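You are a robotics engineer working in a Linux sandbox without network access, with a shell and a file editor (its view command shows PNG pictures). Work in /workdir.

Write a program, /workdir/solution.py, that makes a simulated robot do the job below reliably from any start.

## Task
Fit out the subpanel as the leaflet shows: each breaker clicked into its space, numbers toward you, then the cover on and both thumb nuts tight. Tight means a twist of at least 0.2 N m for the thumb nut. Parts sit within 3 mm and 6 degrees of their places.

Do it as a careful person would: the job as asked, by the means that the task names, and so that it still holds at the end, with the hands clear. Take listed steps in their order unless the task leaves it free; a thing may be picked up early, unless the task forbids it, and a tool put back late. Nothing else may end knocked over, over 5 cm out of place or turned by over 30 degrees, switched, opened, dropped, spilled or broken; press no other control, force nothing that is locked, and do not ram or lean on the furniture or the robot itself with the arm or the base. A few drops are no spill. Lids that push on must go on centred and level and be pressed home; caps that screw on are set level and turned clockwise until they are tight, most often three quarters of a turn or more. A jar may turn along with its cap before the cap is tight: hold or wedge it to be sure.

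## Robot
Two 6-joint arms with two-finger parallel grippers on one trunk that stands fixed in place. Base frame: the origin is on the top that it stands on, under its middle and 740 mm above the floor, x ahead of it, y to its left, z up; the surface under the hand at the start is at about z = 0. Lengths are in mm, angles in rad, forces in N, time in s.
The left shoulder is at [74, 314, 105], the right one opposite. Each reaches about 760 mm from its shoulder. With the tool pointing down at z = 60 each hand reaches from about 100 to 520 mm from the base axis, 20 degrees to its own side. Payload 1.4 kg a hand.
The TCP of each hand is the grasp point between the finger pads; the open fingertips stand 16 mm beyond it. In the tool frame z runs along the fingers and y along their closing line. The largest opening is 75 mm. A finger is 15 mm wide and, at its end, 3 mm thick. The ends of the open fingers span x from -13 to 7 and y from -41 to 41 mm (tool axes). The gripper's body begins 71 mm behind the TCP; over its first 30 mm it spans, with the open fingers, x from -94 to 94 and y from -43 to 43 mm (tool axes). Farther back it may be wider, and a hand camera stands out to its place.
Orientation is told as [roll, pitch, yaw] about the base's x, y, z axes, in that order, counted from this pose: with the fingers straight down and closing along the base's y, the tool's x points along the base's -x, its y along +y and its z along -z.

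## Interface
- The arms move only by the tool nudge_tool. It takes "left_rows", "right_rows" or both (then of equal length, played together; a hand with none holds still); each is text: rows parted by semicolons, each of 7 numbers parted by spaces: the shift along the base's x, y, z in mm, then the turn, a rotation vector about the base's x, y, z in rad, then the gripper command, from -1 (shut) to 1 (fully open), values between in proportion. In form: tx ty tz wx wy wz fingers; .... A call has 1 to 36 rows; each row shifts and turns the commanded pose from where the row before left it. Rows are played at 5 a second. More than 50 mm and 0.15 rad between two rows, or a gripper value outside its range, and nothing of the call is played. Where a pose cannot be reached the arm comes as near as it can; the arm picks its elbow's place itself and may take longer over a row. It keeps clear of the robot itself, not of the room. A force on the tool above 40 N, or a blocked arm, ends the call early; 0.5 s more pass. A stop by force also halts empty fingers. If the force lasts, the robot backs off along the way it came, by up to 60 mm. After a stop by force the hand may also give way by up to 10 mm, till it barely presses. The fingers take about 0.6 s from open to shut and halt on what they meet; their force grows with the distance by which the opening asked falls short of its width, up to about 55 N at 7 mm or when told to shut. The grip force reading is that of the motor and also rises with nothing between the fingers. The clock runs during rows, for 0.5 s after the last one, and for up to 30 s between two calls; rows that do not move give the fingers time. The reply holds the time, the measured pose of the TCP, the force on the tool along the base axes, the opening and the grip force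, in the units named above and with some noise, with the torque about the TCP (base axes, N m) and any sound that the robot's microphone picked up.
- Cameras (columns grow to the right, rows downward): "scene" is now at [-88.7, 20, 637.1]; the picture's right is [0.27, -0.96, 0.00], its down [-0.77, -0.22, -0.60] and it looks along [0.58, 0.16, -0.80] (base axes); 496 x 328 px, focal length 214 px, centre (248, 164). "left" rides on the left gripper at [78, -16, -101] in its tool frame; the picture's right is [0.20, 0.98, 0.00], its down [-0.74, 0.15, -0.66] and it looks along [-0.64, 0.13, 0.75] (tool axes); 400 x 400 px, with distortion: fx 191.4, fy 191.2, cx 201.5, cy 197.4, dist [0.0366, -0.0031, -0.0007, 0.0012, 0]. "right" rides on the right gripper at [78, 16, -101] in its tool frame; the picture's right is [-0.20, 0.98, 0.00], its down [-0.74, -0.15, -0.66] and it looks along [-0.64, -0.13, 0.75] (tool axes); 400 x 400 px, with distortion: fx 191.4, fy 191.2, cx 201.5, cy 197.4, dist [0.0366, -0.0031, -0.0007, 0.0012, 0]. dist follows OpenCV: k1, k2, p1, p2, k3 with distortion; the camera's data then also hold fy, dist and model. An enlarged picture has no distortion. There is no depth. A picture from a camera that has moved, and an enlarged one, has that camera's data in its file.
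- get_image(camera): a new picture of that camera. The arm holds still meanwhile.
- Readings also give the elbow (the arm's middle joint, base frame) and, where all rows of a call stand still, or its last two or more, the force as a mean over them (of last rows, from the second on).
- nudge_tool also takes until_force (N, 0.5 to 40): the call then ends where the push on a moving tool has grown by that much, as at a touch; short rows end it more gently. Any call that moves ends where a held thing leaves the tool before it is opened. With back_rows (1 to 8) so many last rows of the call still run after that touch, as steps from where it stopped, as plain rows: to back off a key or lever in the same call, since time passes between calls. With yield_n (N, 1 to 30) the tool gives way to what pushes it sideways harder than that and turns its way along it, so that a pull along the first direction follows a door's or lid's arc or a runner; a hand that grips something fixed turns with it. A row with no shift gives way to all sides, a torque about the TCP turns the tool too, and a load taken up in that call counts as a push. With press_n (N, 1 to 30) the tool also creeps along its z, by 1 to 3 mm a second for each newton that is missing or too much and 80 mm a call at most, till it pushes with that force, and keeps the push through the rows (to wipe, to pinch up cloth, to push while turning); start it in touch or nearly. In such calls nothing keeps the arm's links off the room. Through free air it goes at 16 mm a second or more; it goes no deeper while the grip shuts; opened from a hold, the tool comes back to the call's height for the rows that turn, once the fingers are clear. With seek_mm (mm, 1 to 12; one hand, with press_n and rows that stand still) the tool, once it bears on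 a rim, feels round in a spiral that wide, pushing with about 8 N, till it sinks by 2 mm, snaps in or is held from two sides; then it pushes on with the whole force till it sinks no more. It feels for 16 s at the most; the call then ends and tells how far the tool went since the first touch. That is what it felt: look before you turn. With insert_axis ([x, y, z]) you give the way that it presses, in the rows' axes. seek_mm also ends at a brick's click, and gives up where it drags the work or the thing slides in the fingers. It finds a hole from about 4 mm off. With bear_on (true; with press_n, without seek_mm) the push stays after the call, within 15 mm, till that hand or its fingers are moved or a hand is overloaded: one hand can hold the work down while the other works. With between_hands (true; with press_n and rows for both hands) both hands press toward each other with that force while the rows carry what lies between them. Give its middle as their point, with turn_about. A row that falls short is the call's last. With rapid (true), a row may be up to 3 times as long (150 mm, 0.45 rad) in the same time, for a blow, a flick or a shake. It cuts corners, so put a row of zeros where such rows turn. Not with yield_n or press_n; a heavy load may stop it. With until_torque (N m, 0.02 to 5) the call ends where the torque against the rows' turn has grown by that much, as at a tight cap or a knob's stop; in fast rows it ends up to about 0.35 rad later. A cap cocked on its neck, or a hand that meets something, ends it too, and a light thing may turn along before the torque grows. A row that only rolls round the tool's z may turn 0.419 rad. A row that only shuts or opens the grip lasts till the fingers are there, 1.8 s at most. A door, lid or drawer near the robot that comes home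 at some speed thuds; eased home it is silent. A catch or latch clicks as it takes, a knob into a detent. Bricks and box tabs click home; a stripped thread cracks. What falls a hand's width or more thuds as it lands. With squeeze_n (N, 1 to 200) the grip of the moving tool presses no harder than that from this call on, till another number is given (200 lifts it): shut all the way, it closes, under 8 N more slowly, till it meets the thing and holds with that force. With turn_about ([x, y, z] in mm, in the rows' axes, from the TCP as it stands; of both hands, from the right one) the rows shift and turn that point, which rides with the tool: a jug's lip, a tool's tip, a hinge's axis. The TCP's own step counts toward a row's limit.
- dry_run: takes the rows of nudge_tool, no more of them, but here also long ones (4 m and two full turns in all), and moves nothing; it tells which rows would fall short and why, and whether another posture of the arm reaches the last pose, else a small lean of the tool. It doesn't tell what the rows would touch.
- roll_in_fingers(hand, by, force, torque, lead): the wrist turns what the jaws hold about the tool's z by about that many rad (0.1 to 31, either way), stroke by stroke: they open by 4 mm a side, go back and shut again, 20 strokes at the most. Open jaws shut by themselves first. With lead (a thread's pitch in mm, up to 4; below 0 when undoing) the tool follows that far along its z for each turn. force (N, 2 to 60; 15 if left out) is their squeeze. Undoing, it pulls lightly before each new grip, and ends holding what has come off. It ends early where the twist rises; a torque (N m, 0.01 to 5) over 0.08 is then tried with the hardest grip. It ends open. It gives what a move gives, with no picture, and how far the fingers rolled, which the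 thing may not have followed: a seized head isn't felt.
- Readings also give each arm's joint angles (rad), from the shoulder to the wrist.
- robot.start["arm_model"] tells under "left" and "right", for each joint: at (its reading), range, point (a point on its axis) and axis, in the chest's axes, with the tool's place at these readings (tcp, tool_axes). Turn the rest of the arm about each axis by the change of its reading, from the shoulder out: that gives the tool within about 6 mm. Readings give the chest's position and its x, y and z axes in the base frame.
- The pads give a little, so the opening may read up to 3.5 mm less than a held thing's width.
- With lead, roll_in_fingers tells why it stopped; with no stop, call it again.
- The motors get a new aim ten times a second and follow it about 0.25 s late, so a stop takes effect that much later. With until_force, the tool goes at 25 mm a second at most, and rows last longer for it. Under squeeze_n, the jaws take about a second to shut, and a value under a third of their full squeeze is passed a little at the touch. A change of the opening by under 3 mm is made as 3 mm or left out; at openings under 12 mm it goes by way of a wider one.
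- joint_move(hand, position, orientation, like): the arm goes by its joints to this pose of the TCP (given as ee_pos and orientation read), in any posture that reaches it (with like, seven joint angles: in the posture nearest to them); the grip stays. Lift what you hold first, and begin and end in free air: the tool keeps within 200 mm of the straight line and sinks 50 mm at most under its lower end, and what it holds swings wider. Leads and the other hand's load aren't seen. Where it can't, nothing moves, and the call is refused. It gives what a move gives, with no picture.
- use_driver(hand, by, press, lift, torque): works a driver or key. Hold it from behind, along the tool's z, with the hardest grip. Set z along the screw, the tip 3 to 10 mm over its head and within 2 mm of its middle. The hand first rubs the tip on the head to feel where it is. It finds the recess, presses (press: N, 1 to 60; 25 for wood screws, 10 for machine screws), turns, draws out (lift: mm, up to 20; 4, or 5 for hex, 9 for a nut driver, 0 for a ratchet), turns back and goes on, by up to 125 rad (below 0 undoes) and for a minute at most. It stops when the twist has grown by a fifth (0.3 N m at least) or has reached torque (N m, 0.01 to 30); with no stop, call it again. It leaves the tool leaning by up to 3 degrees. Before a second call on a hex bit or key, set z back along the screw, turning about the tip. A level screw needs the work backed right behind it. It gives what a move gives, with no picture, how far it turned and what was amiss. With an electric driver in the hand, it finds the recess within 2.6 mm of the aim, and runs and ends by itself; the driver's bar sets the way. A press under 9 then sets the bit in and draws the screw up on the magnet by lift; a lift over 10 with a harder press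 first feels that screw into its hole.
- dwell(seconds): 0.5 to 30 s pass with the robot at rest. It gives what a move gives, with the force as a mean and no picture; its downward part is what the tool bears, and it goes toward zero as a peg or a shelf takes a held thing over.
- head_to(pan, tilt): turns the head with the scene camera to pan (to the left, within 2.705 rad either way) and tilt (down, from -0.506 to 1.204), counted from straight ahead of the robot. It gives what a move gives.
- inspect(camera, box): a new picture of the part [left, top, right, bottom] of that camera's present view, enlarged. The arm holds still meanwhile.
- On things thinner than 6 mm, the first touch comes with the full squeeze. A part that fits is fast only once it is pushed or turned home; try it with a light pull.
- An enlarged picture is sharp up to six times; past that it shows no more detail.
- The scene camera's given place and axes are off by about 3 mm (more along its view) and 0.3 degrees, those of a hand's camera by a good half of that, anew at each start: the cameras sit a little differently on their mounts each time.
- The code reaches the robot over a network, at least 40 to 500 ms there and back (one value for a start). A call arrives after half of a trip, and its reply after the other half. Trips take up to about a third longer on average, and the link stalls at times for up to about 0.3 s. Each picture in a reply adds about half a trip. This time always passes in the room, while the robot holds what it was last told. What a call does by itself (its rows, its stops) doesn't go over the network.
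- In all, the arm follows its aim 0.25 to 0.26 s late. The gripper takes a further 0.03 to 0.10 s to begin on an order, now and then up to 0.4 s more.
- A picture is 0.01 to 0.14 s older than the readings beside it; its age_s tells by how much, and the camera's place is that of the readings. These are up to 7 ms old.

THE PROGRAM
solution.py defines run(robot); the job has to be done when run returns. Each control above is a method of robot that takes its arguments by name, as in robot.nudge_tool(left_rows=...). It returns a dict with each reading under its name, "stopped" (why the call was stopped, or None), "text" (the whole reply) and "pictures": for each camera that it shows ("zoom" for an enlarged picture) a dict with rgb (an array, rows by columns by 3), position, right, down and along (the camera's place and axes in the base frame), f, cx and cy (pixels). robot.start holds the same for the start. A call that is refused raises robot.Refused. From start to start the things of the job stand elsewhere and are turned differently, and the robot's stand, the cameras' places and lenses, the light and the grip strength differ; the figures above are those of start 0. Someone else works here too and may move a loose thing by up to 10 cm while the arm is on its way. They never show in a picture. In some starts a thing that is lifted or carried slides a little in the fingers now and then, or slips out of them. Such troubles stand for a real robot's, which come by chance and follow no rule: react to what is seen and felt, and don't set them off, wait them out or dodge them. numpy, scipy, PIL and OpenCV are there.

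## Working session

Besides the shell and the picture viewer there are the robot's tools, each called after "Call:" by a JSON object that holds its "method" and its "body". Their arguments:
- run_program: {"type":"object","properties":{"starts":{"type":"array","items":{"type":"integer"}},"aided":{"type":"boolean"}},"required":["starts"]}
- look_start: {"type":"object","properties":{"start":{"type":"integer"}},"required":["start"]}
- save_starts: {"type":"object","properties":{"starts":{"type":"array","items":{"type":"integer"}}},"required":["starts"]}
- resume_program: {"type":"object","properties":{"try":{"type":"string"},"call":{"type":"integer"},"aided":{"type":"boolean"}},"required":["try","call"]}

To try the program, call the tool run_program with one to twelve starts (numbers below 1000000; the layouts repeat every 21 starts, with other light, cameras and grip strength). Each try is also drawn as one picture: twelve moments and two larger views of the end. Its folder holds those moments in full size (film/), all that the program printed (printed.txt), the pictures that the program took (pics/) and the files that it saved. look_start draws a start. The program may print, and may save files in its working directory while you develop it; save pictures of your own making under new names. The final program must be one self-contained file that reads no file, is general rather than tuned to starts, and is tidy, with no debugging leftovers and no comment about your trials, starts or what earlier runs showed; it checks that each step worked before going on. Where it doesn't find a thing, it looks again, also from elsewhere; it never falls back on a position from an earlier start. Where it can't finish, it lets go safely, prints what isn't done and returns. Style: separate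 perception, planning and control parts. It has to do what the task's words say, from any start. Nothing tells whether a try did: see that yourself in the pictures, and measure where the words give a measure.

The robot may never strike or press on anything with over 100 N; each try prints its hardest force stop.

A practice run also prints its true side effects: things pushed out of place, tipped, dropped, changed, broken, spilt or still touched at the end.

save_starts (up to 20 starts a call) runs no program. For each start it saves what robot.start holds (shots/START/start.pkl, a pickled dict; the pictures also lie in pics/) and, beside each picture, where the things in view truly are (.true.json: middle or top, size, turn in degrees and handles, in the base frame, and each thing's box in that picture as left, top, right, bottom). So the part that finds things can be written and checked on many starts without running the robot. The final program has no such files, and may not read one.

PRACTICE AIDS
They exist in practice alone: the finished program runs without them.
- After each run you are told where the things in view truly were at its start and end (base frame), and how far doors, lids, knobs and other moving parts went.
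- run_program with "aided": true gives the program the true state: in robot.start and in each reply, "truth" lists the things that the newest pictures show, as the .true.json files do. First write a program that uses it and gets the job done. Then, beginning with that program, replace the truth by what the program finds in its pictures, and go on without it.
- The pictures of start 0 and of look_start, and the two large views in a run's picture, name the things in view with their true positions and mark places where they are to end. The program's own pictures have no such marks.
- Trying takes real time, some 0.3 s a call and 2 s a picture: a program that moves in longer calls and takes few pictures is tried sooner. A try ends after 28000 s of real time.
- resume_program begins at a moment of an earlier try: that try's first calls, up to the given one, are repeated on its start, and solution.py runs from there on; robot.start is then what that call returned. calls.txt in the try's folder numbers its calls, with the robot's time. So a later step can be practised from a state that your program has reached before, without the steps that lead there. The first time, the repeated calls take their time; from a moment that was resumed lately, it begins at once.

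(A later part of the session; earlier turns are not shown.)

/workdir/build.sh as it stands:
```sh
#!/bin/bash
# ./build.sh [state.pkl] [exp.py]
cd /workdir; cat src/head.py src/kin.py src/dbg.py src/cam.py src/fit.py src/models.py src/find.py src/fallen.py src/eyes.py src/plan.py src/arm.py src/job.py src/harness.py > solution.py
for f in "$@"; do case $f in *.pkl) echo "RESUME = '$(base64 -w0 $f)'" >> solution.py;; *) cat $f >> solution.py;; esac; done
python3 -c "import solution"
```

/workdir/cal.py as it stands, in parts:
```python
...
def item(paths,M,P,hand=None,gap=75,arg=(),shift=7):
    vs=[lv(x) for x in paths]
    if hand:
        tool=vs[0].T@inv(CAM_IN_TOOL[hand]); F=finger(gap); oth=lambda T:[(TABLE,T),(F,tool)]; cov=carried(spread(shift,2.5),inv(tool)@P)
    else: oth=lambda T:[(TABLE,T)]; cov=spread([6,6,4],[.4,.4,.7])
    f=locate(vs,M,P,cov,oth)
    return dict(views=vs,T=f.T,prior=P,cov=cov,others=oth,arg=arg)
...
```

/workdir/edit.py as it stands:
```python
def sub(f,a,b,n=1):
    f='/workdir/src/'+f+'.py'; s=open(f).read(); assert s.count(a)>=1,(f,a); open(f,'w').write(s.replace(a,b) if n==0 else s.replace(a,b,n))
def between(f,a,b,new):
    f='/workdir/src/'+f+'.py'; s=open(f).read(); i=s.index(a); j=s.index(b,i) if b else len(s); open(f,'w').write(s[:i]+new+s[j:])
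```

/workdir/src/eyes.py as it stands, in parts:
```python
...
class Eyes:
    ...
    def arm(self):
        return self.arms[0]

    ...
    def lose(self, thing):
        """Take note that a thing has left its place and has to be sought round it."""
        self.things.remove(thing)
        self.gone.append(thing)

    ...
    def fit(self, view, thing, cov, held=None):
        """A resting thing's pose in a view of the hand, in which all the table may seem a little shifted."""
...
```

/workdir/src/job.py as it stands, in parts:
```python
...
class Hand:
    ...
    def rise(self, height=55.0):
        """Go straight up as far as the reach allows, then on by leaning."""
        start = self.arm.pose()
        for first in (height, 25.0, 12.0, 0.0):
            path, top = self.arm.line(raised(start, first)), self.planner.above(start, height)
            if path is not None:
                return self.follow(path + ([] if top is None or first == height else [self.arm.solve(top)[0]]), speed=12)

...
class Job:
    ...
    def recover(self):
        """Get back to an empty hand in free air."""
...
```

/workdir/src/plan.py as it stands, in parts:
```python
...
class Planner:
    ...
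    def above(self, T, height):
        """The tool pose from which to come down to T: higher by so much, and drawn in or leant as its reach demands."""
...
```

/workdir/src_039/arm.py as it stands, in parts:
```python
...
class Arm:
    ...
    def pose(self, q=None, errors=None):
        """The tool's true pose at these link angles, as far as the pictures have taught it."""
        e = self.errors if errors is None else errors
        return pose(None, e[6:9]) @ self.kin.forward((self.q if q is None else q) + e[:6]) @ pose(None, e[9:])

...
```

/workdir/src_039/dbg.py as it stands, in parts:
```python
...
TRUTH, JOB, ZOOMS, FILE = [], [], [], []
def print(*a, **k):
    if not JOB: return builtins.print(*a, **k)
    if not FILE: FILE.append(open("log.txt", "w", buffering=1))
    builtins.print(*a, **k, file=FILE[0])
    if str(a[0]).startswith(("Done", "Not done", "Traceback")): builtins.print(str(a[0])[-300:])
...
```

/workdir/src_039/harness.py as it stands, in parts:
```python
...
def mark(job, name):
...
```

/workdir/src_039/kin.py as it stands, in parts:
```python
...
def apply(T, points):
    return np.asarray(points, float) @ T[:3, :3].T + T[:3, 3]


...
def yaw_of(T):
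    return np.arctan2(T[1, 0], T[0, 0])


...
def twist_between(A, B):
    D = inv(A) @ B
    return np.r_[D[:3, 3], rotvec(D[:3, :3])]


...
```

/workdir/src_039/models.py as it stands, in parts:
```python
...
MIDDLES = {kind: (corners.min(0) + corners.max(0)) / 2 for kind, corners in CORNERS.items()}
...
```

Call:
{"method": "run_program", "body": {"starts": [84,85,87,88,89,90,91,92,93,94,95,96]}}

```text
start 84: the program ran to its end; ended at 1279 s after 670 calls; force stops 0; side effects: none; picture: runs/039_start84/film.png
truly, at the start (base frame, mm): kitchen subpanel middle [411.0, 128.0, 45.0], turned -140.0 degrees; panel cover middle [769.0, 305.0, 11.0], turned -136.0 degrees; green double breaker middle [140.0, -14.0, 36.0], turned -157.0 degrees; red breaker middle [570.0, 318.0, 36.0], turned -173.0 degrees; blue breaker middle [118.0, -198.0, 36.0], turned -153.0 degrees; white breaker middle [466.0, 418.0, 36.0], turned -154.0 degrees; red breaker middle [243.0, 4.0, 36.0], turned -139.0 degrees; yellow breaker middle [668.0, 547.0, 36.0], turned -106.0 degrees; blue breaker middle [568.0, 510.0, 36.0], turned -159.0 degrees; thumb nut middle [274.0, -66.0, 8.0], turned -143.0 degrees; thumb nut middle [167.0, -100.0, 8.0], turned -165.0 degrees; subpanel leaflet middle [551.0, -157.0, 133.0], turned -123.0 degrees
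truly, at the end (base frame, mm): kitchen subpanel middle [412.0, 128.0, 45.0], turned -140.0 degrees; panel cover middle [412.0, 129.0, 85.0], turned -140.0 degrees; green double breaker middle [470.0, 177.0, 62.0], turned -140.0 degrees; red breaker middle [383.0, 103.0, 62.0], turned -140.0 degrees; blue breaker middle [421.0, 136.0, 62.0], turned -140.0 degrees; white breaker middle [402.0, 120.0, 62.0], turned -140.0 degrees; red breaker middle [441.0, 153.0, 62.0], turned -139.0 degrees; yellow breaker middle [363.0, 87.0, 62.0], turned -140.0 degrees; blue breaker middle [344.0, 71.0, 62.0], turned -140.0 degrees; thumb nut middle [392.0, 20.0, 85.0], turned -37.0 degrees; thumb nut middle [449.0, 251.0, 85.0], turned 17.0 degrees; subpanel leaflet middle [551.0, -157.0, 133.0], turned -123.0 degrees
Done.

start 85: the program ran to its end; ended at 1356 s after 724 calls; force stops 0; side effects: none; picture: runs/039_start85/film.png
truly, at the start (base frame, mm): kitchen subpanel middle [355.0, 185.0, 45.0], turned -143.0 degrees; panel cover middle [787.0, 239.0, 11.0], turned -122.0 degrees; green double breaker middle [127.0, -37.0, 36.0], turned -148.0 degrees; red breaker middle [505.0, 353.0, 36.0], turned -114.0 degrees; blue breaker middle [115.0, -188.0, 36.0], turned -120.0 degrees; white breaker middle [615.0, 371.0, 36.0], turned -114.0 degrees; red breaker middle [224.0, -10.0, 36.0], turned -126.0 degrees; yellow breaker middle [712.0, 479.0, 36.0], turned -146.0 degrees; blue breaker middle [589.0, 506.0, 36.0], turned -101.0 degrees; thumb nut middle [416.0, -17.0, 8.0], turned -156.0 degrees; thumb nut middle [232.0, -123.0, 8.0], turned -167.0 degrees; subpanel leaflet middle [570.0, -126.0, 133.0], turned -123.0 degrees
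truly, at the end (base frame, mm): kitchen subpanel middle [355.0, 185.0, 45.0], turned -143.0 degrees; panel cover middle [787.0, 239.0, 11.0], turned -122.0 degrees; green double breaker middle [415.0, 231.0, 62.0], turned -143.0 degrees; red breaker middle [324.0, 162.0, 62.0], turned -142.0 degrees; blue breaker middle [133.0, -195.0, 12.0], turned -73.0 degrees; white breaker middle [345.0, 177.0, 62.0], turned -142.0 degrees; red breaker middle [385.0, 208.0, 62.0], turned -143.0 degrees; yellow breaker middle [304.0, 146.0, 62.0], turned -142.0 degrees; blue breaker middle [365.0, 193.0, 62.0], turned -142.0 degrees; thumb nut middle [416.0, -17.0, 8.0], turned -156.0 degrees; thumb nut middle [232.0, -123.0, 8.0], turned -167.0 degrees; subpanel leaflet middle [570.0, -126.0, 133.0], turned -123.0 degrees
Trouble with the blue breaker in space 4: the arm was stopped.
Trouble with the blue breaker in space 4: the arm was stopped.
Trouble with the blue breaker in space 4: it slipped out of the fingers.
Trouble with the blue breaker in space 8: no blue is in sight.
Trouble with the blue breaker in space 8: the blue is out of reach.
Trouble with the blue breaker in space 8: the blue is out of reach.
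Trouble with the blue breaker in space 8: the blue is out of reach.
Trouble with the blue breaker in space 8: the blue is out of reach.
Trouble with the blue breaker in space 8: the blue is out of reach.
Trouble with the blue breaker in space 8: the blue is out of reach.
Trouble with the blue breaker in space 8: the blue is out of reach.
Trouble with the blue breaker in space 8: the blue is out of reach.
Not done: the blue breaker in space 8, the cover, the first thumb nut, the second thumb nut.

start 87: the program ran to its end; ended at 1284 s after 689 calls; force stops 0; side effects: none; picture: runs/039_start87/film.png
truly, at the start (base frame, mm): kitchen subpanel middle [387.0, 176.0, 45.0], turned -134.0 degrees; panel cover middle [768.0, 300.0, 11.0], turned -147.0 degrees; green double breaker middle [139.0, -22.0, 36.0], turned -102.0 degrees; red breaker middle [460.0, 398.0, 36.0], turned -115.0 degrees; blue breaker middle [118.0, -188.0, 36.0], turned -166.0 degrees; white breaker middle [544.0, 341.0, 36.0], turned -114.0 degrees; red breaker middle [162.0, 100.0, 36.0], turned -138.0 degrees; yellow breaker middle [697.0, 540.0, 36.0], turned -130.0 degrees; blue breaker middle [556.0, 422.0, 36.0], turned -129.0 degrees; thumb nut middle [435.0, -98.0, 8.0], turned -147.0 degrees; thumb nut middle [334.0, -69.0, 8.0], turned -133.0 degrees; subpanel leaflet middle [587.0, -182.0, 133.0], turned -134.0 degrees
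truly, at the end (base frame, mm): kitchen subpanel middle [387.0, 176.0, 45.0], turned -134.0 degrees; panel cover middle [387.0, 177.0, 84.0], turned -134.0 degrees; green double breaker middle [440.0, 231.0, 62.0], turned -135.0 degrees; red breaker middle [360.0, 149.0, 62.0], turned -134.0 degrees; blue breaker middle [396.0, 185.0, 62.0], turned -135.0 degrees; white breaker middle [378.0, 167.0, 62.0], turned -134.0 degrees; red breaker middle [413.0, 203.0, 62.0], turned -134.0 degrees; yellow breaker middle [342.0, 131.0, 62.0], turned -134.0 degrees; blue breaker middle [324.0, 113.0, 62.0], turned -134.0 degrees; thumb nut middle [377.0, 66.0, 85.0], turned -98.0 degrees; thumb nut middle [412.0, 302.0, 85.0], turned 59.0 degrees; subpanel leaflet middle [587.0, -182.0, 133.0], turned -134.0 degrees
Trouble with the blue breaker in space 4: the arm was stopped.
Trouble with the blue breaker in space 4: the arm was stopped.
Trouble with the blue breaker in space 4: the arm was stopped.
Done.

start 88: the program ran to its end; ended at 791 s after 398 calls; force stops 0; side effects: none; picture: runs/039_start88/film.png
truly, at the start (base frame, mm): kitchen subpanel middle [415.0, 193.0, 45.0], turned -126.0 degrees; panel cover middle [820.0, 261.0, 11.0], turned -136.0 degrees; green double breaker middle [133.0, 127.0, 36.0], turned -170.0 degrees; red breaker middle [634.0, 339.0, 36.0], turned -143.0 degrees; blue breaker middle [110.0, 14.0, 36.0], turned -127.0 degrees; white breaker middle [530.0, 449.0, 36.0], turned -120.0 degrees; red breaker middle [231.0, 34.0, 36.0], turned -114.0 degrees; yellow breaker middle [792.0, 513.0, 36.0], turned -132.0 degrees; blue breaker middle [648.0, 431.0, 36.0], turned -124.0 degrees; thumb nut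 middle [279.0, -18.0, 8.0], turned -144.0 degrees; thumb nut middle [189.0, -22.0, 8.0], turned -141.0 degrees; subpanel leaflet middle [594.0, -65.0, 133.0], turned -155.0 degrees
truly, at the end (base frame, mm): kitchen subpanel middle [415.0, 193.0, 45.0], turned -126.0 degrees; panel cover middle [820.0, 261.0, 11.0], turned -136.0 degrees; green double breaker middle [460.0, 255.0, 62.0], turned -127.0 degrees; red breaker middle [392.0, 163.0, 62.0], turned -127.0 degrees; blue breaker middle [422.0, 204.0, 62.0], turned -127.0 degrees; white breaker middle [407.0, 183.0, 62.0], turned -126.0 degrees; red breaker middle [437.0, 224.0, 62.0], turned -126.0 degrees; yellow breaker middle [806.0, 439.0, 36.0], turned -76.0 degrees; thumb nut middle [279.0, -18.0, 8.0], turned -144.0 degrees; thumb nut middle [189.0, -22.0, 8.0], turned -141.0 degrees
Trouble with the yellow breaker in space 7: the yellow is out of reach.
Trouble with the yellow breaker in space 7: the yellow is out of reach.
Trouble with the yellow breaker in space 7: the yellow is out of reach.
Trouble with the yellow breaker in space 7: the yellow is out of reach.
Trouble with the yellow breaker in space 7: the yellow is out of reach.
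Trouble with the yellow breaker in space 7: the yellow is out of reach.
Trouble with the yellow breaker in space 7: the yellow is out of reach.
Trouble with the yellow breaker in space 7: the yellow is out of reach.
Trouble with the yellow breaker in space 7: the yellow is out of reach.
Not done: the yellow breaker in space 7, the blue breaker in space 8, the cover, the first thumb nut, the second thumb nut.

start 89: the program ran to its end; ended at 1691 s after 774 calls; force stops 0; side effects: none; picture: runs/039_start89/film.png
truly, at the start (base frame, mm): kitchen subpanel middle [412.0, 151.0, 45.0], turned -146.0 degrees; panel cover middle [747.0, 291.0, 11.0], turned -133.0 degrees; green double breaker middle [149.0, 93.0, 36.0], turned -136.0 degrees; red breaker middle [472.0, 413.0, 36.0], turned -137.0 degrees; blue breaker middle [132.0, 8.0, 36.0], turned -119.0 degrees; white breaker middle [564.0, 364.0, 36.0], turned -111.0 degrees; red breaker middle [247.0, 23.0, 36.0], turned -144.0 degrees; yellow breaker middle [646.0, 538.0, 36.0], turned -93.0 degrees; blue breaker middle [548.0, 492.0, 36.0], turned -160.0 degrees; thumb nut middle [433.0, -93.0, 8.0], turned -125.0 degrees; thumb nut middle [217.0, -63.0, 8.0], turned -164.0 degrees; subpanel leaflet middle [572.0, -143.0, 133.0], turned -136.0 degrees
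truly, at the end (base frame, mm): kitchen subpanel middle [412.0, 151.0, 45.0], turned -146.0 degrees; panel cover middle [411.0, 152.0, 84.0], turned -146.0 degrees; green double breaker middle [475.0, 193.0, 62.0], turned -146.0 degrees; red breaker middle [380.0, 130.0, 62.0], turned -147.0 degrees; blue breaker middle [422.0, 158.0, 62.0], turned -146.0 degrees; white breaker middle [401.0, 144.0, 62.0], turned -146.0 degrees; red breaker middle [444.0, 172.0, 62.0], turned -146.0 degrees; yellow breaker middle [359.0, 116.0, 62.0], turned -146.0 degrees; blue breaker middle [338.0, 101.0, 62.0], turned -146.0 degrees; thumb nut middle [380.0, 45.0, 85.0], turned -117.0 degrees; thumb nut middle [462.0, 269.0, 85.0], turned -23.0 degrees; subpanel leaflet middle [572.0, -143.0, 133.0], turned -136.0 degrees
Trouble with the yellow breaker in space 7: the yellow is no longer where it was.
Trouble with the yellow breaker in space 7: the yellow is no longer where it was.
Trouble with the yellow breaker in space 7: the grip missed.
Trouble with the yellow breaker in space 7: the yellow is no longer where it was.
Trouble with the yellow breaker in space 7: the yellow is out of reach.
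Trouble with the cover: the cover isn't where it was drawn to.
Done.

start 90: the program ran to its end; ended at 445 s after 287 calls; force stops 0; side effects: none; picture: runs/039_start90/film.png
truly, at the start (base frame, mm): kitchen subpanel middle [438.0, 165.0, 45.0], turned -137.0 degrees; panel cover middle [817.0, 321.0, 11.0], turned -140.0 degrees; green double breaker middle [94.0, 44.0, 36.0], turned -141.0 degrees; red breaker middle [570.0, 363.0, 36.0], turned -139.0 degrees; blue breaker middle [122.0, -64.0, 36.0], turned -124.0 degrees; white breaker middle [472.0, 463.0, 36.0], turned -157.0 degrees; red breaker middle [179.0, 109.0, 36.0], turned -108.0 degrees; yellow breaker middle [740.0, 546.0, 36.0], turned -119.0 degrees; blue breaker middle [638.0, 457.0, 36.0], turned -149.0 degrees; thumb nut middle [300.0, 17.0, 8.0], turned -118.0 degrees; thumb nut middle [296.0, -67.0, 8.0], turned -137.0 degrees; subpanel leaflet middle [558.0, -124.0, 133.0], turned -124.0 degrees
truly, at the end (base frame, mm): kitchen subpanel middle [438.0, 165.0, 45.0], turned -137.0 degrees; panel cover middle [817.0, 321.0, 11.0], turned -140.0 degrees; green double breaker middle [494.0, 217.0, 62.0], turned -138.0 degrees; red breaker middle [410.0, 139.0, 62.0], turned -138.0 degrees; blue breaker middle [447.0, 174.0, 62.0], turned -138.0 degrees; white breaker middle [429.0, 157.0, 62.0], turned -137.0 degrees; red breaker middle [466.0, 191.0, 62.0], turned -137.0 degrees; yellow breaker middle [764.0, 656.0, 12.0], turned 106.0 degrees; blue breaker middle [638.0, 457.0, 36.0], turned -149.0 degrees; thumb nut middle [300.0, 17.0, 8.0], turned -118.0 degrees; thumb nut middle [296.0, -67.0, 8.0], turned -137.0 degrees
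Trouble with the yellow breaker in space 7: no way for the arm.
Trouble with freeing the hand: no way for the arm.
Trouble with freeing the hand: no way for the arm.
Trouble with freeing the hand: no way for the arm.
Trouble with the yellow breaker in space 7: no way for the arm.
Trouble with freeing the hand: no way for the arm.
Trouble with freeing the hand: no way for the arm.
Trouble with freeing the hand: no way for the arm.
Trouble with the yellow breaker in space 7: no way for the arm.
Trouble with freeing the hand: no way for the arm.
Trouble with freeing the hand: no way for the arm.
Trouble with freeing the hand: no way for the arm.
Trouble with the yellow breaker in space 7: no way for the arm.
Trouble with freeing the hand: no way for the arm.
Trouble with freeing the hand: no way for the arm.
Trouble with freeing the hand: no way for the arm.
Trouble with the yellow breaker in space 7: no way for the arm.
Trouble with freeing the hand: no way for the arm.
Trouble with freeing the hand: no way for the arm.
Trouble with freeing the hand: no way for the arm.
Trouble with the yellow breaker in space 7: no way for the arm.
Trouble with freeing the hand: no way for the arm.
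Trouble with freeing the hand: no way for the arm.
Trouble with freeing the hand: no way for the arm.
Trouble with the yellow breaker in space 7: no way for the arm.
Trouble with freeing the hand: no way for the arm.
Trouble with freeing the hand: no way for the arm.
Trouble with freeing the hand: no way for the arm.
Trouble with the yellow breaker in space 7: no way for the arm.
Trouble with freeing the hand: no way for the arm.
Trouble with freeing the hand: no way for the arm.
Trouble with freeing the hand: no way for the arm.
Trouble with the yellow breaker in space 7: no way for the arm.
Trouble with freeing the hand: no way for the arm.
Trouble with freeing the hand: no way for the arm.
Trouble with freeing the hand: no way for the arm.
Not done: the yellow breaker in space 7, the blue breaker in space 8, the cover, the first thumb nut, the second thumb nut.

start 91: the program ran to its end; ended at 1564 s after 710 calls; force stops 0; side effects: none; picture: runs/039_start91/film.png
truly, at the start (base frame, mm): kitchen subpanel middle [397.0, 208.0, 45.0], turned -134.0 degrees; panel cover middle [754.0, 312.0, 11.0], turned -124.0 degrees; green double breaker middle [75.0, 77.0, 36.0], turned -154.0 degrees; red breaker middle [547.0, 410.0, 36.0], turned -166.0 degrees; blue breaker middle [131.0, -37.0, 36.0], turned -155.0 degrees; white breaker middle [503.0, 546.0, 36.0], turned -119.0 degrees; red breaker middle [194.0, 120.0, 36.0], turned -118.0 degrees; yellow breaker middle [649.0, 584.0, 36.0], turned -139.0 degrees; blue breaker middle [663.0, 495.0, 36.0], turned -127.0 degrees; thumb nut middle [282.0, 23.0, 8.0], turned -118.0 degrees; thumb nut middle [199.0, 7.0, 8.0], turned -120.0 degrees; subpanel leaflet middle [523.0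, 4.0, 133.0], turned -135.0 degrees
truly, at the end (base frame, mm): kitchen subpanel middle [397.0, 208.0, 45.0], turned -134.0 degrees; panel cover middle [396.0, 208.0, 85.0], turned -135.0 degrees; green double breaker middle [450.0, 263.0, 62.0], turned -134.0 degrees; red breaker middle [370.0, 181.0, 62.0], turned -135.0 degrees; blue breaker middle [406.0, 217.0, 62.0], turned -134.0 degrees; white breaker middle [388.0, 199.0, 62.0], turned -134.0 degrees; red breaker middle [423.0, 236.0, 62.0], turned -134.0 degrees; yellow breaker middle [353.0, 163.0, 62.0], turned -134.0 degrees; blue breaker middle [335.0, 145.0, 62.0], turned -134.0 degrees; thumb nut middle [388.0, 99.0, 85.0], turned -41.0 degrees; thumb nut middle [422.0, 335.0, 85.0], turned 109.0 degrees; subpanel leaflet middle [523.0, 4.0, 133.0], turned -135.0 degrees
Trouble with the blue breaker in space 8: it slipped out of the fingers.
Done.

start 92: the simulator could not run this start; take another

start 93: the program ran to its end; ended at 1582 s after 728 calls; force stops 0; side effects: none; picture: runs/039_start93/film.png
truly, at the start (base frame, mm): kitchen subpanel middle [404.0, 246.0, 45.0], turned -134.0 degrees; panel cover middle [773.0, 384.0, 11.0], turned -144.0 degrees; green double breaker middle [80.0, 77.0, 36.0], turned -120.0 degrees; red breaker middle [537.0, 428.0, 36.0], turned -126.0 degrees; blue breaker middle [134.0, -23.0, 36.0], turned -115.0 degrees; white breaker middle [523.0, 544.0, 36.0], turned -102.0 degrees; red breaker middle [219.0, 109.0, 36.0], turned -135.0 degrees; yellow breaker middle [678.0, 590.0, 36.0], turned -147.0 degrees; blue breaker middle [626.0, 558.0, 36.0], turned -150.0 degrees; thumb nut middle [213.0,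 47.0, 8.0], turned -172.0 degrees; thumb nut middle [297.0, 55.0, 8.0], turned -166.0 degrees; subpanel leaflet middle [526.0, -45.0, 133.0], turned -142.0 degrees
truly, at the end (base frame, mm): kitchen subpanel middle [403.0, 246.0, 45.0], turned -134.0 degrees; panel cover middle [402.0, 246.0, 84.0], turned -134.0 degrees; green double breaker middle [456.0, 302.0, 62.0], turned -134.0 degrees; red breaker middle [377.0, 219.0, 62.0], turned -133.0 degrees; blue breaker middle [412.0, 256.0, 62.0], turned -133.0 degrees; white breaker middle [394.0, 237.0, 62.0], turned -134.0 degrees; red breaker middle [430.0, 274.0, 62.0], turned -134.0 degrees; yellow breaker middle [359.0, 201.0, 62.0], turned -133.0 degrees; blue breaker middle [342.0, 182.0, 62.0], turned -134.0 degrees; thumb nut middle [427.0, 373.0, 85.0], turned 61.0 degrees; thumb nut middle [395.0, 137.0, 85.0], turned -48.0 degrees; subpanel leaflet middle [526.0, -45.0, 133.0], turned -142.0 degrees
Done.

start 94: the program ran to its end; ended at 1408 s after 625 calls; force stops 0; side effects: none; picture: runs/039_start94/film.png
truly, at the start (base frame, mm): kitchen subpanel middle [319.0, 245.0, 45.0], turned -140.0 degrees; panel cover middle [688.0, 349.0, 11.0], turned -146.0 degrees; green double breaker middle [19.0, 127.0, 36.0], turned -120.0 degrees; red breaker middle [468.0, 393.0, 36.0], turned -110.0 degrees; blue breaker middle [92.0, -62.0, 36.0], turned -140.0 degrees; white breaker middle [406.0, 511.0, 36.0], turned -136.0 degrees; red breaker middle [147.0, 79.0, 36.0], turned -154.0 degrees; yellow breaker middle [544.0, 669.0, 36.0], turned -94.0 degrees; blue breaker middle [607.0, 531.0, 36.0], turned -171.0 degrees; thumb nut middle [212.0, 16.0, 8.0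], turned -114.0 degrees; thumb nut middle [179.0, -48.0, 8.0], turned -134.0 degrees; subpanel leaflet middle [454.0, 8.0, 133.0], turned -137.0 degrees
truly, at the end (base frame, mm): kitchen subpanel middle [319.0, 245.0, 45.0], turned -140.0 degrees; panel cover middle [319.0, 245.0, 85.0], turned -140.0 degrees; green double breaker middle [378.0, 294.0, 62.0], turned -140.0 degrees; red breaker middle [290.0, 221.0, 62.0], turned -141.0 degrees; blue breaker middle [329.0, 253.0, 62.0], turned -141.0 degrees; white breaker middle [309.0, 237.0, 62.0], turned -140.0 degrees; red breaker middle [348.0, 269.0, 62.0], turned -141.0 degrees; yellow breaker middle [270.0, 204.0, 62.0], turned -141.0 degrees; blue breaker middle [251.0, 188.0, 62.0], turned -140.0 degrees; thumb nut middle [357.0, 368.0, 85.0], turned 143.0 degrees; thumb nut middle [298.0, 137.0, 85.0], turned 24.0 degrees; subpanel leaflet middle [454.0, 8.0, 133.0], turned -137.0 degrees
Trouble with the second thumb nut: the nut is no longer where it was.
Done.

start 95: the program ran to its end; ended at 1362 s after 681 calls; force stops 0; side effects: none; picture: runs/039_start95/film.png
truly, at the start (base frame, mm): kitchen subpanel middle [360.0, 270.0, 45.0], turned -140.0 degrees; panel cover middle [784.0, 344.0, 11.0], turned -149.0 degrees; green double breaker middle [149.0, 0.0, 36.0], turned -140.0 degrees; red breaker middle [489.0, 481.0, 36.0], turned -142.0 degrees; blue breaker middle [85.0, -84.0, 36.0], turned -148.0 degrees; white breaker middle [590.0, 499.0, 36.0], turned -131.0 degrees; red breaker middle [250.0, 106.0, 36.0], turned -136.0 degrees; yellow breaker middle [602.0, 623.0, 36.0], turned -159.0 degrees; blue breaker middle [683.0, 534.0, 36.0],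 turned -160.0 degrees; thumb nut middle [195.0, 84.0, 8.0], turned -161.0 degrees; thumb nut middle [233.0, 50.0, 8.0], turned -119.0 degrees; subpanel leaflet middle [503.0, -38.0, 133.0], turned -155.0 degrees
truly, at the end (base frame, mm): kitchen subpanel middle [360.0, 270.0, 45.0], turned -140.0 degrees; panel cover middle [360.0, 271.0, 85.0], turned -140.0 degrees; green double breaker middle [418.0, 319.0, 62.0], turned -141.0 degrees; red breaker middle [331.0, 246.0, 62.0], turned -140.0 degrees; blue breaker middle [370.0, 279.0, 62.0], turned -140.0 degrees; white breaker middle [350.0, 262.0, 62.0], turned -139.0 degrees; red breaker middle [389.0, 295.0, 62.0], turned -140.0 degrees; yellow breaker middle [311.0, 230.0, 62.0], turned -139.0 degrees; blue breaker middle [292.0, 214.0, 62.0], turned -139.0 degrees; thumb nut middle [398.0, 393.0, 85.0], turned 78.0 degrees; thumb nut middle [339.0, 162.0, 85.0], turned 73.0 degrees; subpanel leaflet middle [503.0, -38.0, 133.0], turned -155.0 degrees
Trouble with the second thumb nut: the nut is no longer where it was.
Done.

start 96: the program ran to its end; ended at 1311 s after 719 calls; force stops 0; side effects: none; picture: runs/039_start96/film.png
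truly, at the start (base frame, mm): kitchen subpanel middle [364.0, 277.0, 45.0], turned -143.0 degrees; panel cover middle [661.0, 458.0, 11.0], turned -134.0 degrees; green double breaker middle [2.0, 188.0, 36.0], turned -125.0 degrees; red breaker middle [416.0, 510.0, 36.0], turned -140.0 degrees; blue breaker middle [137.0, -31.0, 36.0], turned -141.0 degrees; white breaker middle [460.0, 595.0, 36.0], turned -102.0 degrees; red breaker middle [185.0, 168.0, 36.0], turned -131.0 degrees; yellow breaker middle [590.0, 713.0, 36.0], turned -151.0 degrees; blue breaker middle [507.0, 680.0, 36.0], turned -125.0 degrees; thumb nut middle [265.0, 63.0, 8.0], turned -161.0 degrees; thumb nut middle [43.0, 89.0, 8.0], turned -142.0 degrees; subpanel leaflet middle [534.0, 25.0, 133.0], turned -122.0 degrees
truly, at the end (base frame, mm): kitchen subpanel middle [364.0, 277.0, 45.0], turned -143.0 degrees; panel cover middle [363.0, 277.0, 84.0], turned -143.0 degrees; green double breaker middle [425.0, 323.0, 62.0], turned -144.0 degrees; red breaker middle [333.0, 254.0, 62.0], turned -143.0 degrees; blue breaker middle [374.0, 285.0, 62.0], turned -143.0 degrees; white breaker middle [354.0, 269.0, 62.0], turned -143.0 degrees; red breaker middle [395.0, 300.0, 62.0], turned -143.0 degrees; yellow breaker middle [313.0, 239.0, 62.0], turned -142.0 degrees; blue breaker middle [293.0, 224.0, 62.0], turned -143.0 degrees; thumb nut middle [338.0, 170.0, 85.0], turned 22.0 degrees; thumb nut middle [409.0, 398.0, 85.0], turned -101.0 degrees; subpanel leaflet middle [534.0, 25.0, 133.0], turned -122.0 degrees
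Trouble with the green breaker in space 1: the fingers came down on something.
Trouble with the green breaker in space 1: the fingers came down on something.
Trouble with the green breaker in space 1: the fingers came down on something.
Trouble with the green breaker in space 1: the fingers came down on something.
Trouble with the green breaker in space 1: the fingers came down on something.
Trouble with the first thumb nut: the arm was stopped.
Trouble with the first thumb nut: the arm was stopped.
Trouble with the first thumb nut: the arm was stopped.
Done.
```

```bash
cd /workdir; ls runs/039_start90 | head; ls runs/039_start90/pics | tail -12; tail -40 runs/039_start90/calls.txt | cut -c1-220
```

```text
calls.txt
film
film.png
pics
printed.txt
solution.py
270_zoom.json
270_zoom.png
274_zoom.json
274_zoom.png
281_zoom.json
281_zoom.png
297_zoom.json
297_zoom.png
298_left.json
298_left.png
310_zoom.json
310_zoom.png
248 362.7 s nudge_tool
249 363.9 s nudge_tool
250 365.2 s nudge_tool
251 366.4 s nudge_tool
252 367.6 s nudge_tool
253 368.9 s nudge_tool
254 370.0 s nudge_tool
255 371.1 s nudge_tool
256 373.3 s nudge_tool
257 374.8 s nudge_tool
258 380.5 s nudge_tool
259 380.6 s inspect
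260 381.1 s get_image
261 383.6 s nudge_tool
262 384.8 s nudge_tool
263 386.1 s nudge_tool
264 388.1 s nudge_tool
265 389.4 s nudge_tool
266 390.8 s nudge_tool
267 392.0 s nudge_tool
268 395.1 s nudge_tool
269 396.5 s nudge_tool
270 399.1 s nudge_tool
271 399.3 s inspect
272 402.0 s nudge_tool
273 404.1 s nudge_tool
274 406.7 s nudge_tool
275 409.0 s nudge_tool
276 411.2 s nudge_tool
277 413.5 s nudge_tool
278 416.1 s nudge_tool
279 418.6 s nudge_tool
280 421.1 s nudge_tool
281 429.0 s nudge_tool
282 436.8 s nudge_tool
283 438.7 s nudge_tool
284 439.6 s joint_move
285 440.4 s nudge_tool
286 441.7 s nudge_tool
287 445.1 s nudge_tool
```

View /workdir/runs/039_start90/film.png

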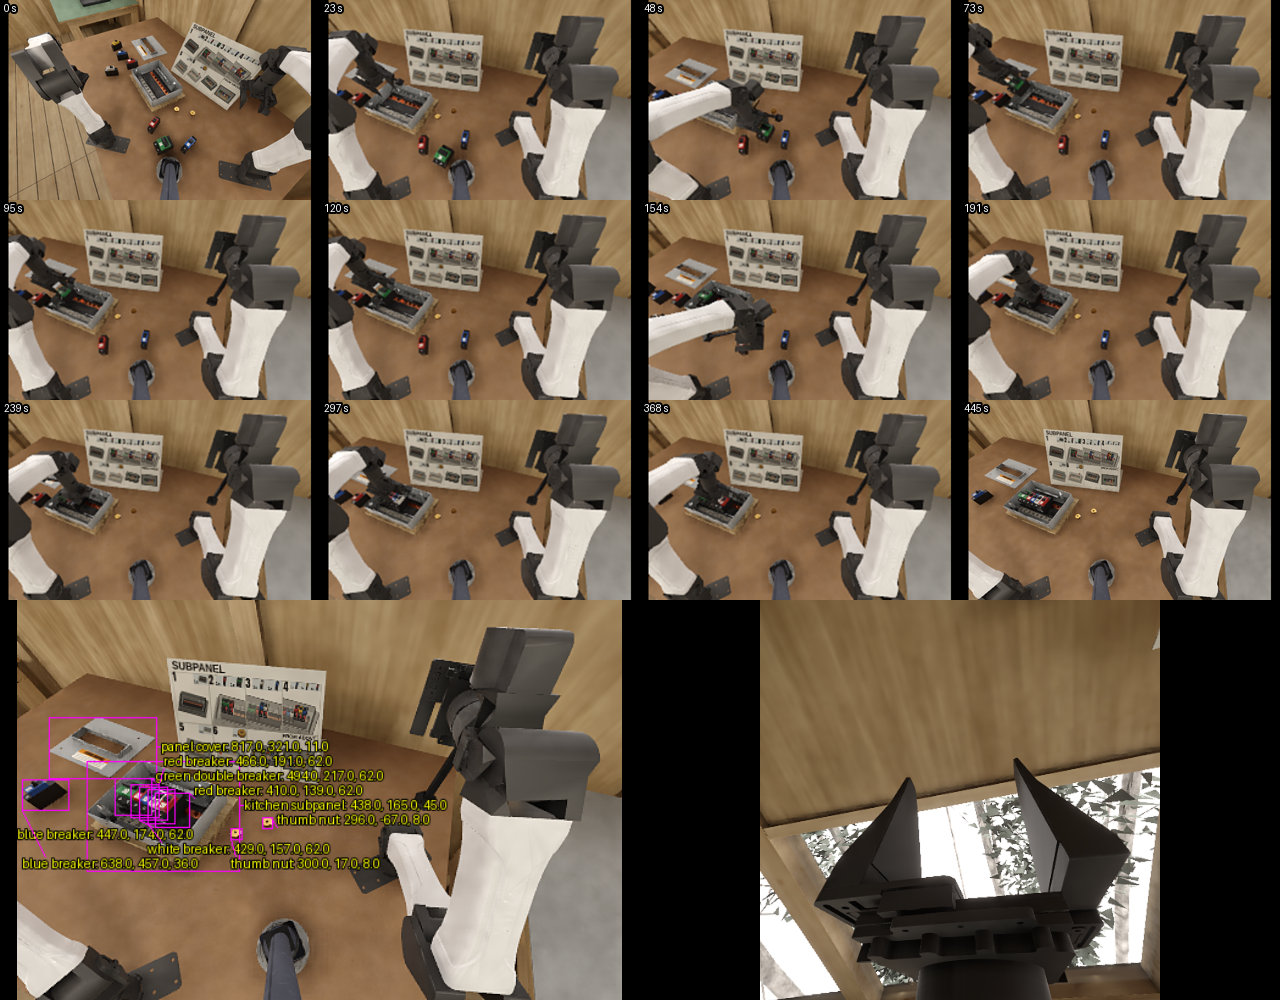

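View /workdir/runs/039_start85/film.png

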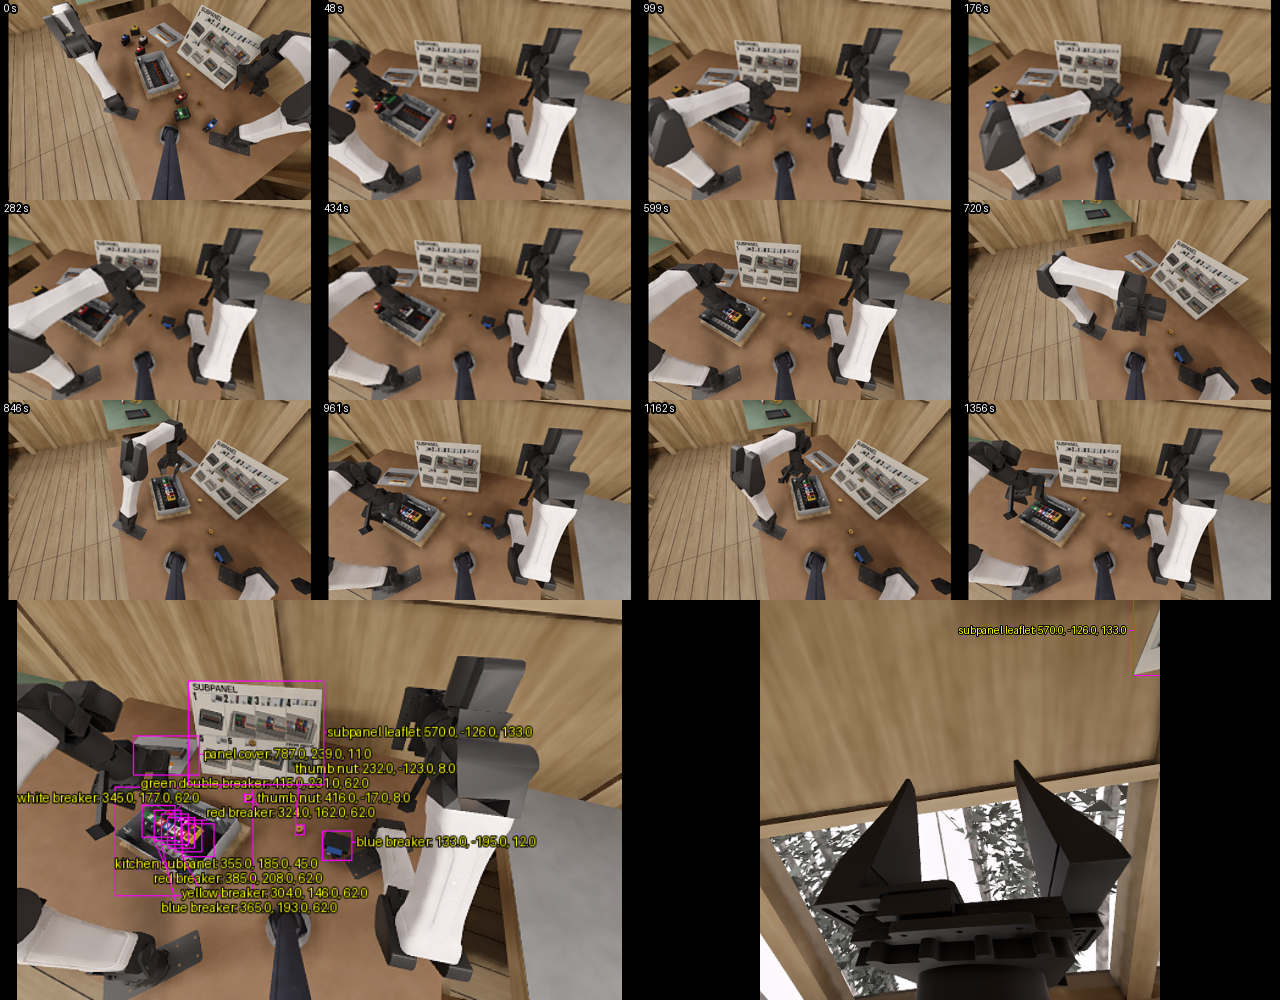

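```bash
cd /workdir && cat drop.py | head -30; cat show.sh; cat mont.py; sed -n 38,80p dev.py; ls runs/039_start88/pics | grep png | tr '\n' ' ' | tail -c 900
```

```text
RNG = np.random.default_rng(int(__import__('time').time() * 1000) % 2**31)
DROPS = {}
RATE = {"nut": 1 / 300, "cover": 1 / 350}
BREAKER_RATE = 1 / 2500
plain_send = Arm.send
def dropping_send(self, commands, **options):
    job = JOB[0]
    if self.least_gap > 0 and DROPS.get(job.done, 0) < 1:
        at = self.kin.forward(np.array([self.command] + list(commands)))[:, :3, 3]
        hit = np.flatnonzero(RNG.uniform(size=len(commands)) < np.linalg.norm(np.diff(at, axis=0), axis=1) * RATE.get(job.hand.thing.kind, BREAKER_RATE))
        if len(hit):
            k = hit[0]
            DROPS[job.done] = DROPS.get(job.done, 0) + 1
            least, self.least_gap = self.least_gap, -1
            if k: plain_send(self, commands[:k])
            self.opening = min(self.gap + 12, 75); plain_send(self, (list(commands[k:]) + list(commands[-1:]))[:2])
            print("DROP", job.hand.thing.kind, (self.pose() @ job.hand.held)[:3, 3])
            T = self.pose()
            path = self.line(raised(T, 25))
            if path: self.follow(path)
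            self.opening, self.least_gap = 0, least
            plain_send(self, [self.command] * 6)
            self.gap = 0; raise Trouble("it slipped out of the fingers")
    return plain_send(self, commands, **options)
Arm.send = dropping_send
def no_tighten(self, nut, seat): self.rise(45)
Hand.tighten = no_tighten
#!/bin/bash
# show.sh rundir [from-line]
tail -n +${2:-1} runs/$1/log.txt | grep "^===\|DROP\|TRUE\|fallen\|Trouble\|^move\|^drag\|hooked\|dragged\|Traceback\|gone\|Error\|REPLY.*stop\|REPLY.*reach" | cut -c1-${W:-200} | uniq
import sys
from PIL import Image
def mont(files,out,cols=2,scale=1.0):
    ims=[Image.open(f).convert('RGB') if isinstance(f,str) else Image.fromarray(f) for f in files]
    ims=[m.resize((int(m.width*scale),int(m.height*scale)),Image.LANCZOS) for m in ims]
    w=max(m.width for m in ims);h=max(m.height for m in ims)
    rows=(len(ims)+cols-1)//cols
    W=Image.new('RGB',(w*cols,h*rows))
    for i,m in enumerate(ims): W.paste(m,((i%cols)*w,(i//cols)*h))
    W.save(out)
if __name__=='__main__':
    mont(sys.argv[4:],sys.argv[1],int(sys.argv[2]),float(sys.argv[3]))
def offline(path):
    st=pickle.loads(zlib.decompress(open(path,'rb').read()))
    job=restore(Fake(st['start']),st)
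    for a in job.arms: a.q=st['arms'][a.side]['q']
    tb=job.planner.table; job.planner=job.hand.planner=Planner(*job.arms,job.eyes.things); job.planner.table=tb
    job.arm.gap=job.hand.grip.width if job.hand.thing else job.arm.opening
    return job
def at_picture(job,path):
    v=lv(path); a=job.arm
    a.q=a.kin.inverse(v.T@inv(a.camera))[0]; v.T=a.pose()@a.camera
    if job.hand.thing: job.hand.thing.T=a.pose()@job.hand.held
    return job.eyes.prepared(v)
ng 225_zoom.png 226_left.png 238_zoom.png 240_left.png 242_zoom.png 247_zoom.png 263_zoom.png 264_left.png 276_zoom.png 278_zoom.png 289_zoom.png 290_left.png 297_zoom.png 298_left.png 301_zoom.png 302_left.png 310_zoom.png 312_zoom.png 313_left.png 316_zoom.png 317_left.png 329_zoom.png 331_zoom.png 342_zoom.png 344_zoom.png 345_left.png 354_zoom.png 355_left.png 359_left.png 361_left.png 363_left.png 364_zoom.png 366_left.png 370_left.png 372_left.png 374_left.png 375_zoom.png 376_left.png 381_left.png 383_left.png 385_left.png 387_left.png 388_zoom.png 389_left.png 394_left.png 396_left.png 398_left.png 399_zoom.png 400_left.png 404_left.png 407_left.png 409_left.png 410_zoom.png 411_left.png 415_left.png 417_left.png 419_left.png 420_zoom.png 422_left.png 426_left.png 428_left.png 430_left.png 431_zoom.png 432_left.png 437_left.png 439_left.png 441_left.png 442_zoom.png 443_left.png 
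```

```bash
cd /workdir && python3 - <<'EOF'
from edit import sub
sub("job", '''                print(f"Trouble with {name}: {trouble}.")
''', '''                print(f"Trouble with {name}: {trouble}.")
                if self.hand: mark(self, "trouble")  #D
''')
sub("job", '''        if load and way and len(way) > 1''', '''        if way is None: print("  NOWAY", T is None, goal is None, arm.q * 57.3, arm.least_bend, None if T is None else T[:3, 3])  #D
        if load and way and len(way) > 1''')
sub("job", '''            offset = twist_between(planner.above(tool, 55), self.arm.pose())
''', '''            mark(JOB[0], "move") if item.kind in ("yellow", "blue", "green") else None  #D
            offset = twist_between(planner.above(tool, 55), self.arm.pose())
''')
sub("job", '''        self.rise(40)
        print("lifted"''', '''        self.rise(40)
        print("  q", arm.q * 57.3, "bend", (arm.q[2] + arm.kin.fore_bend) * 57.3)  #D
        print("lifted"''')
sub("eyes", '''        if not there:
            self.lose(thing)''', '''        print("   true", [(t["centre"], t["yaw"], t["tilt"]) for m, t in TRUTH if m == self.robot.n and thing.kind in t["name"]], "seen", apply(fit.T, MIDDLES[thing.kind]), round(np.degrees(yaw_of(fit.T))))  #D
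        if not there:
            self.lose(thing)''')
EOF
cat > brk.py <<'EOF'
def EXPERIMENT(job):
    steps = list(job.steps())[:7]
    while job.done < len(steps):
        name, step = steps[job.done]
        for _ in range(6):
            try:
                print("=== %s  t=%.0f" % (name, job.arm.reply["time_s"]))
                step(); break
            except Exception as trouble:
                if not isinstance(trouble, Trouble): print(traceback.format_exc())
                print(f"Trouble with {name}: {trouble}."); mark(job, "trouble")
                job.recover()
        else:
            print("Not done:", name); return
        job.done += 1; mark(job, "step%d" % job.done)
    print("Done.")
EOF
./build.sh brk.py
```

```text
(no output)
```

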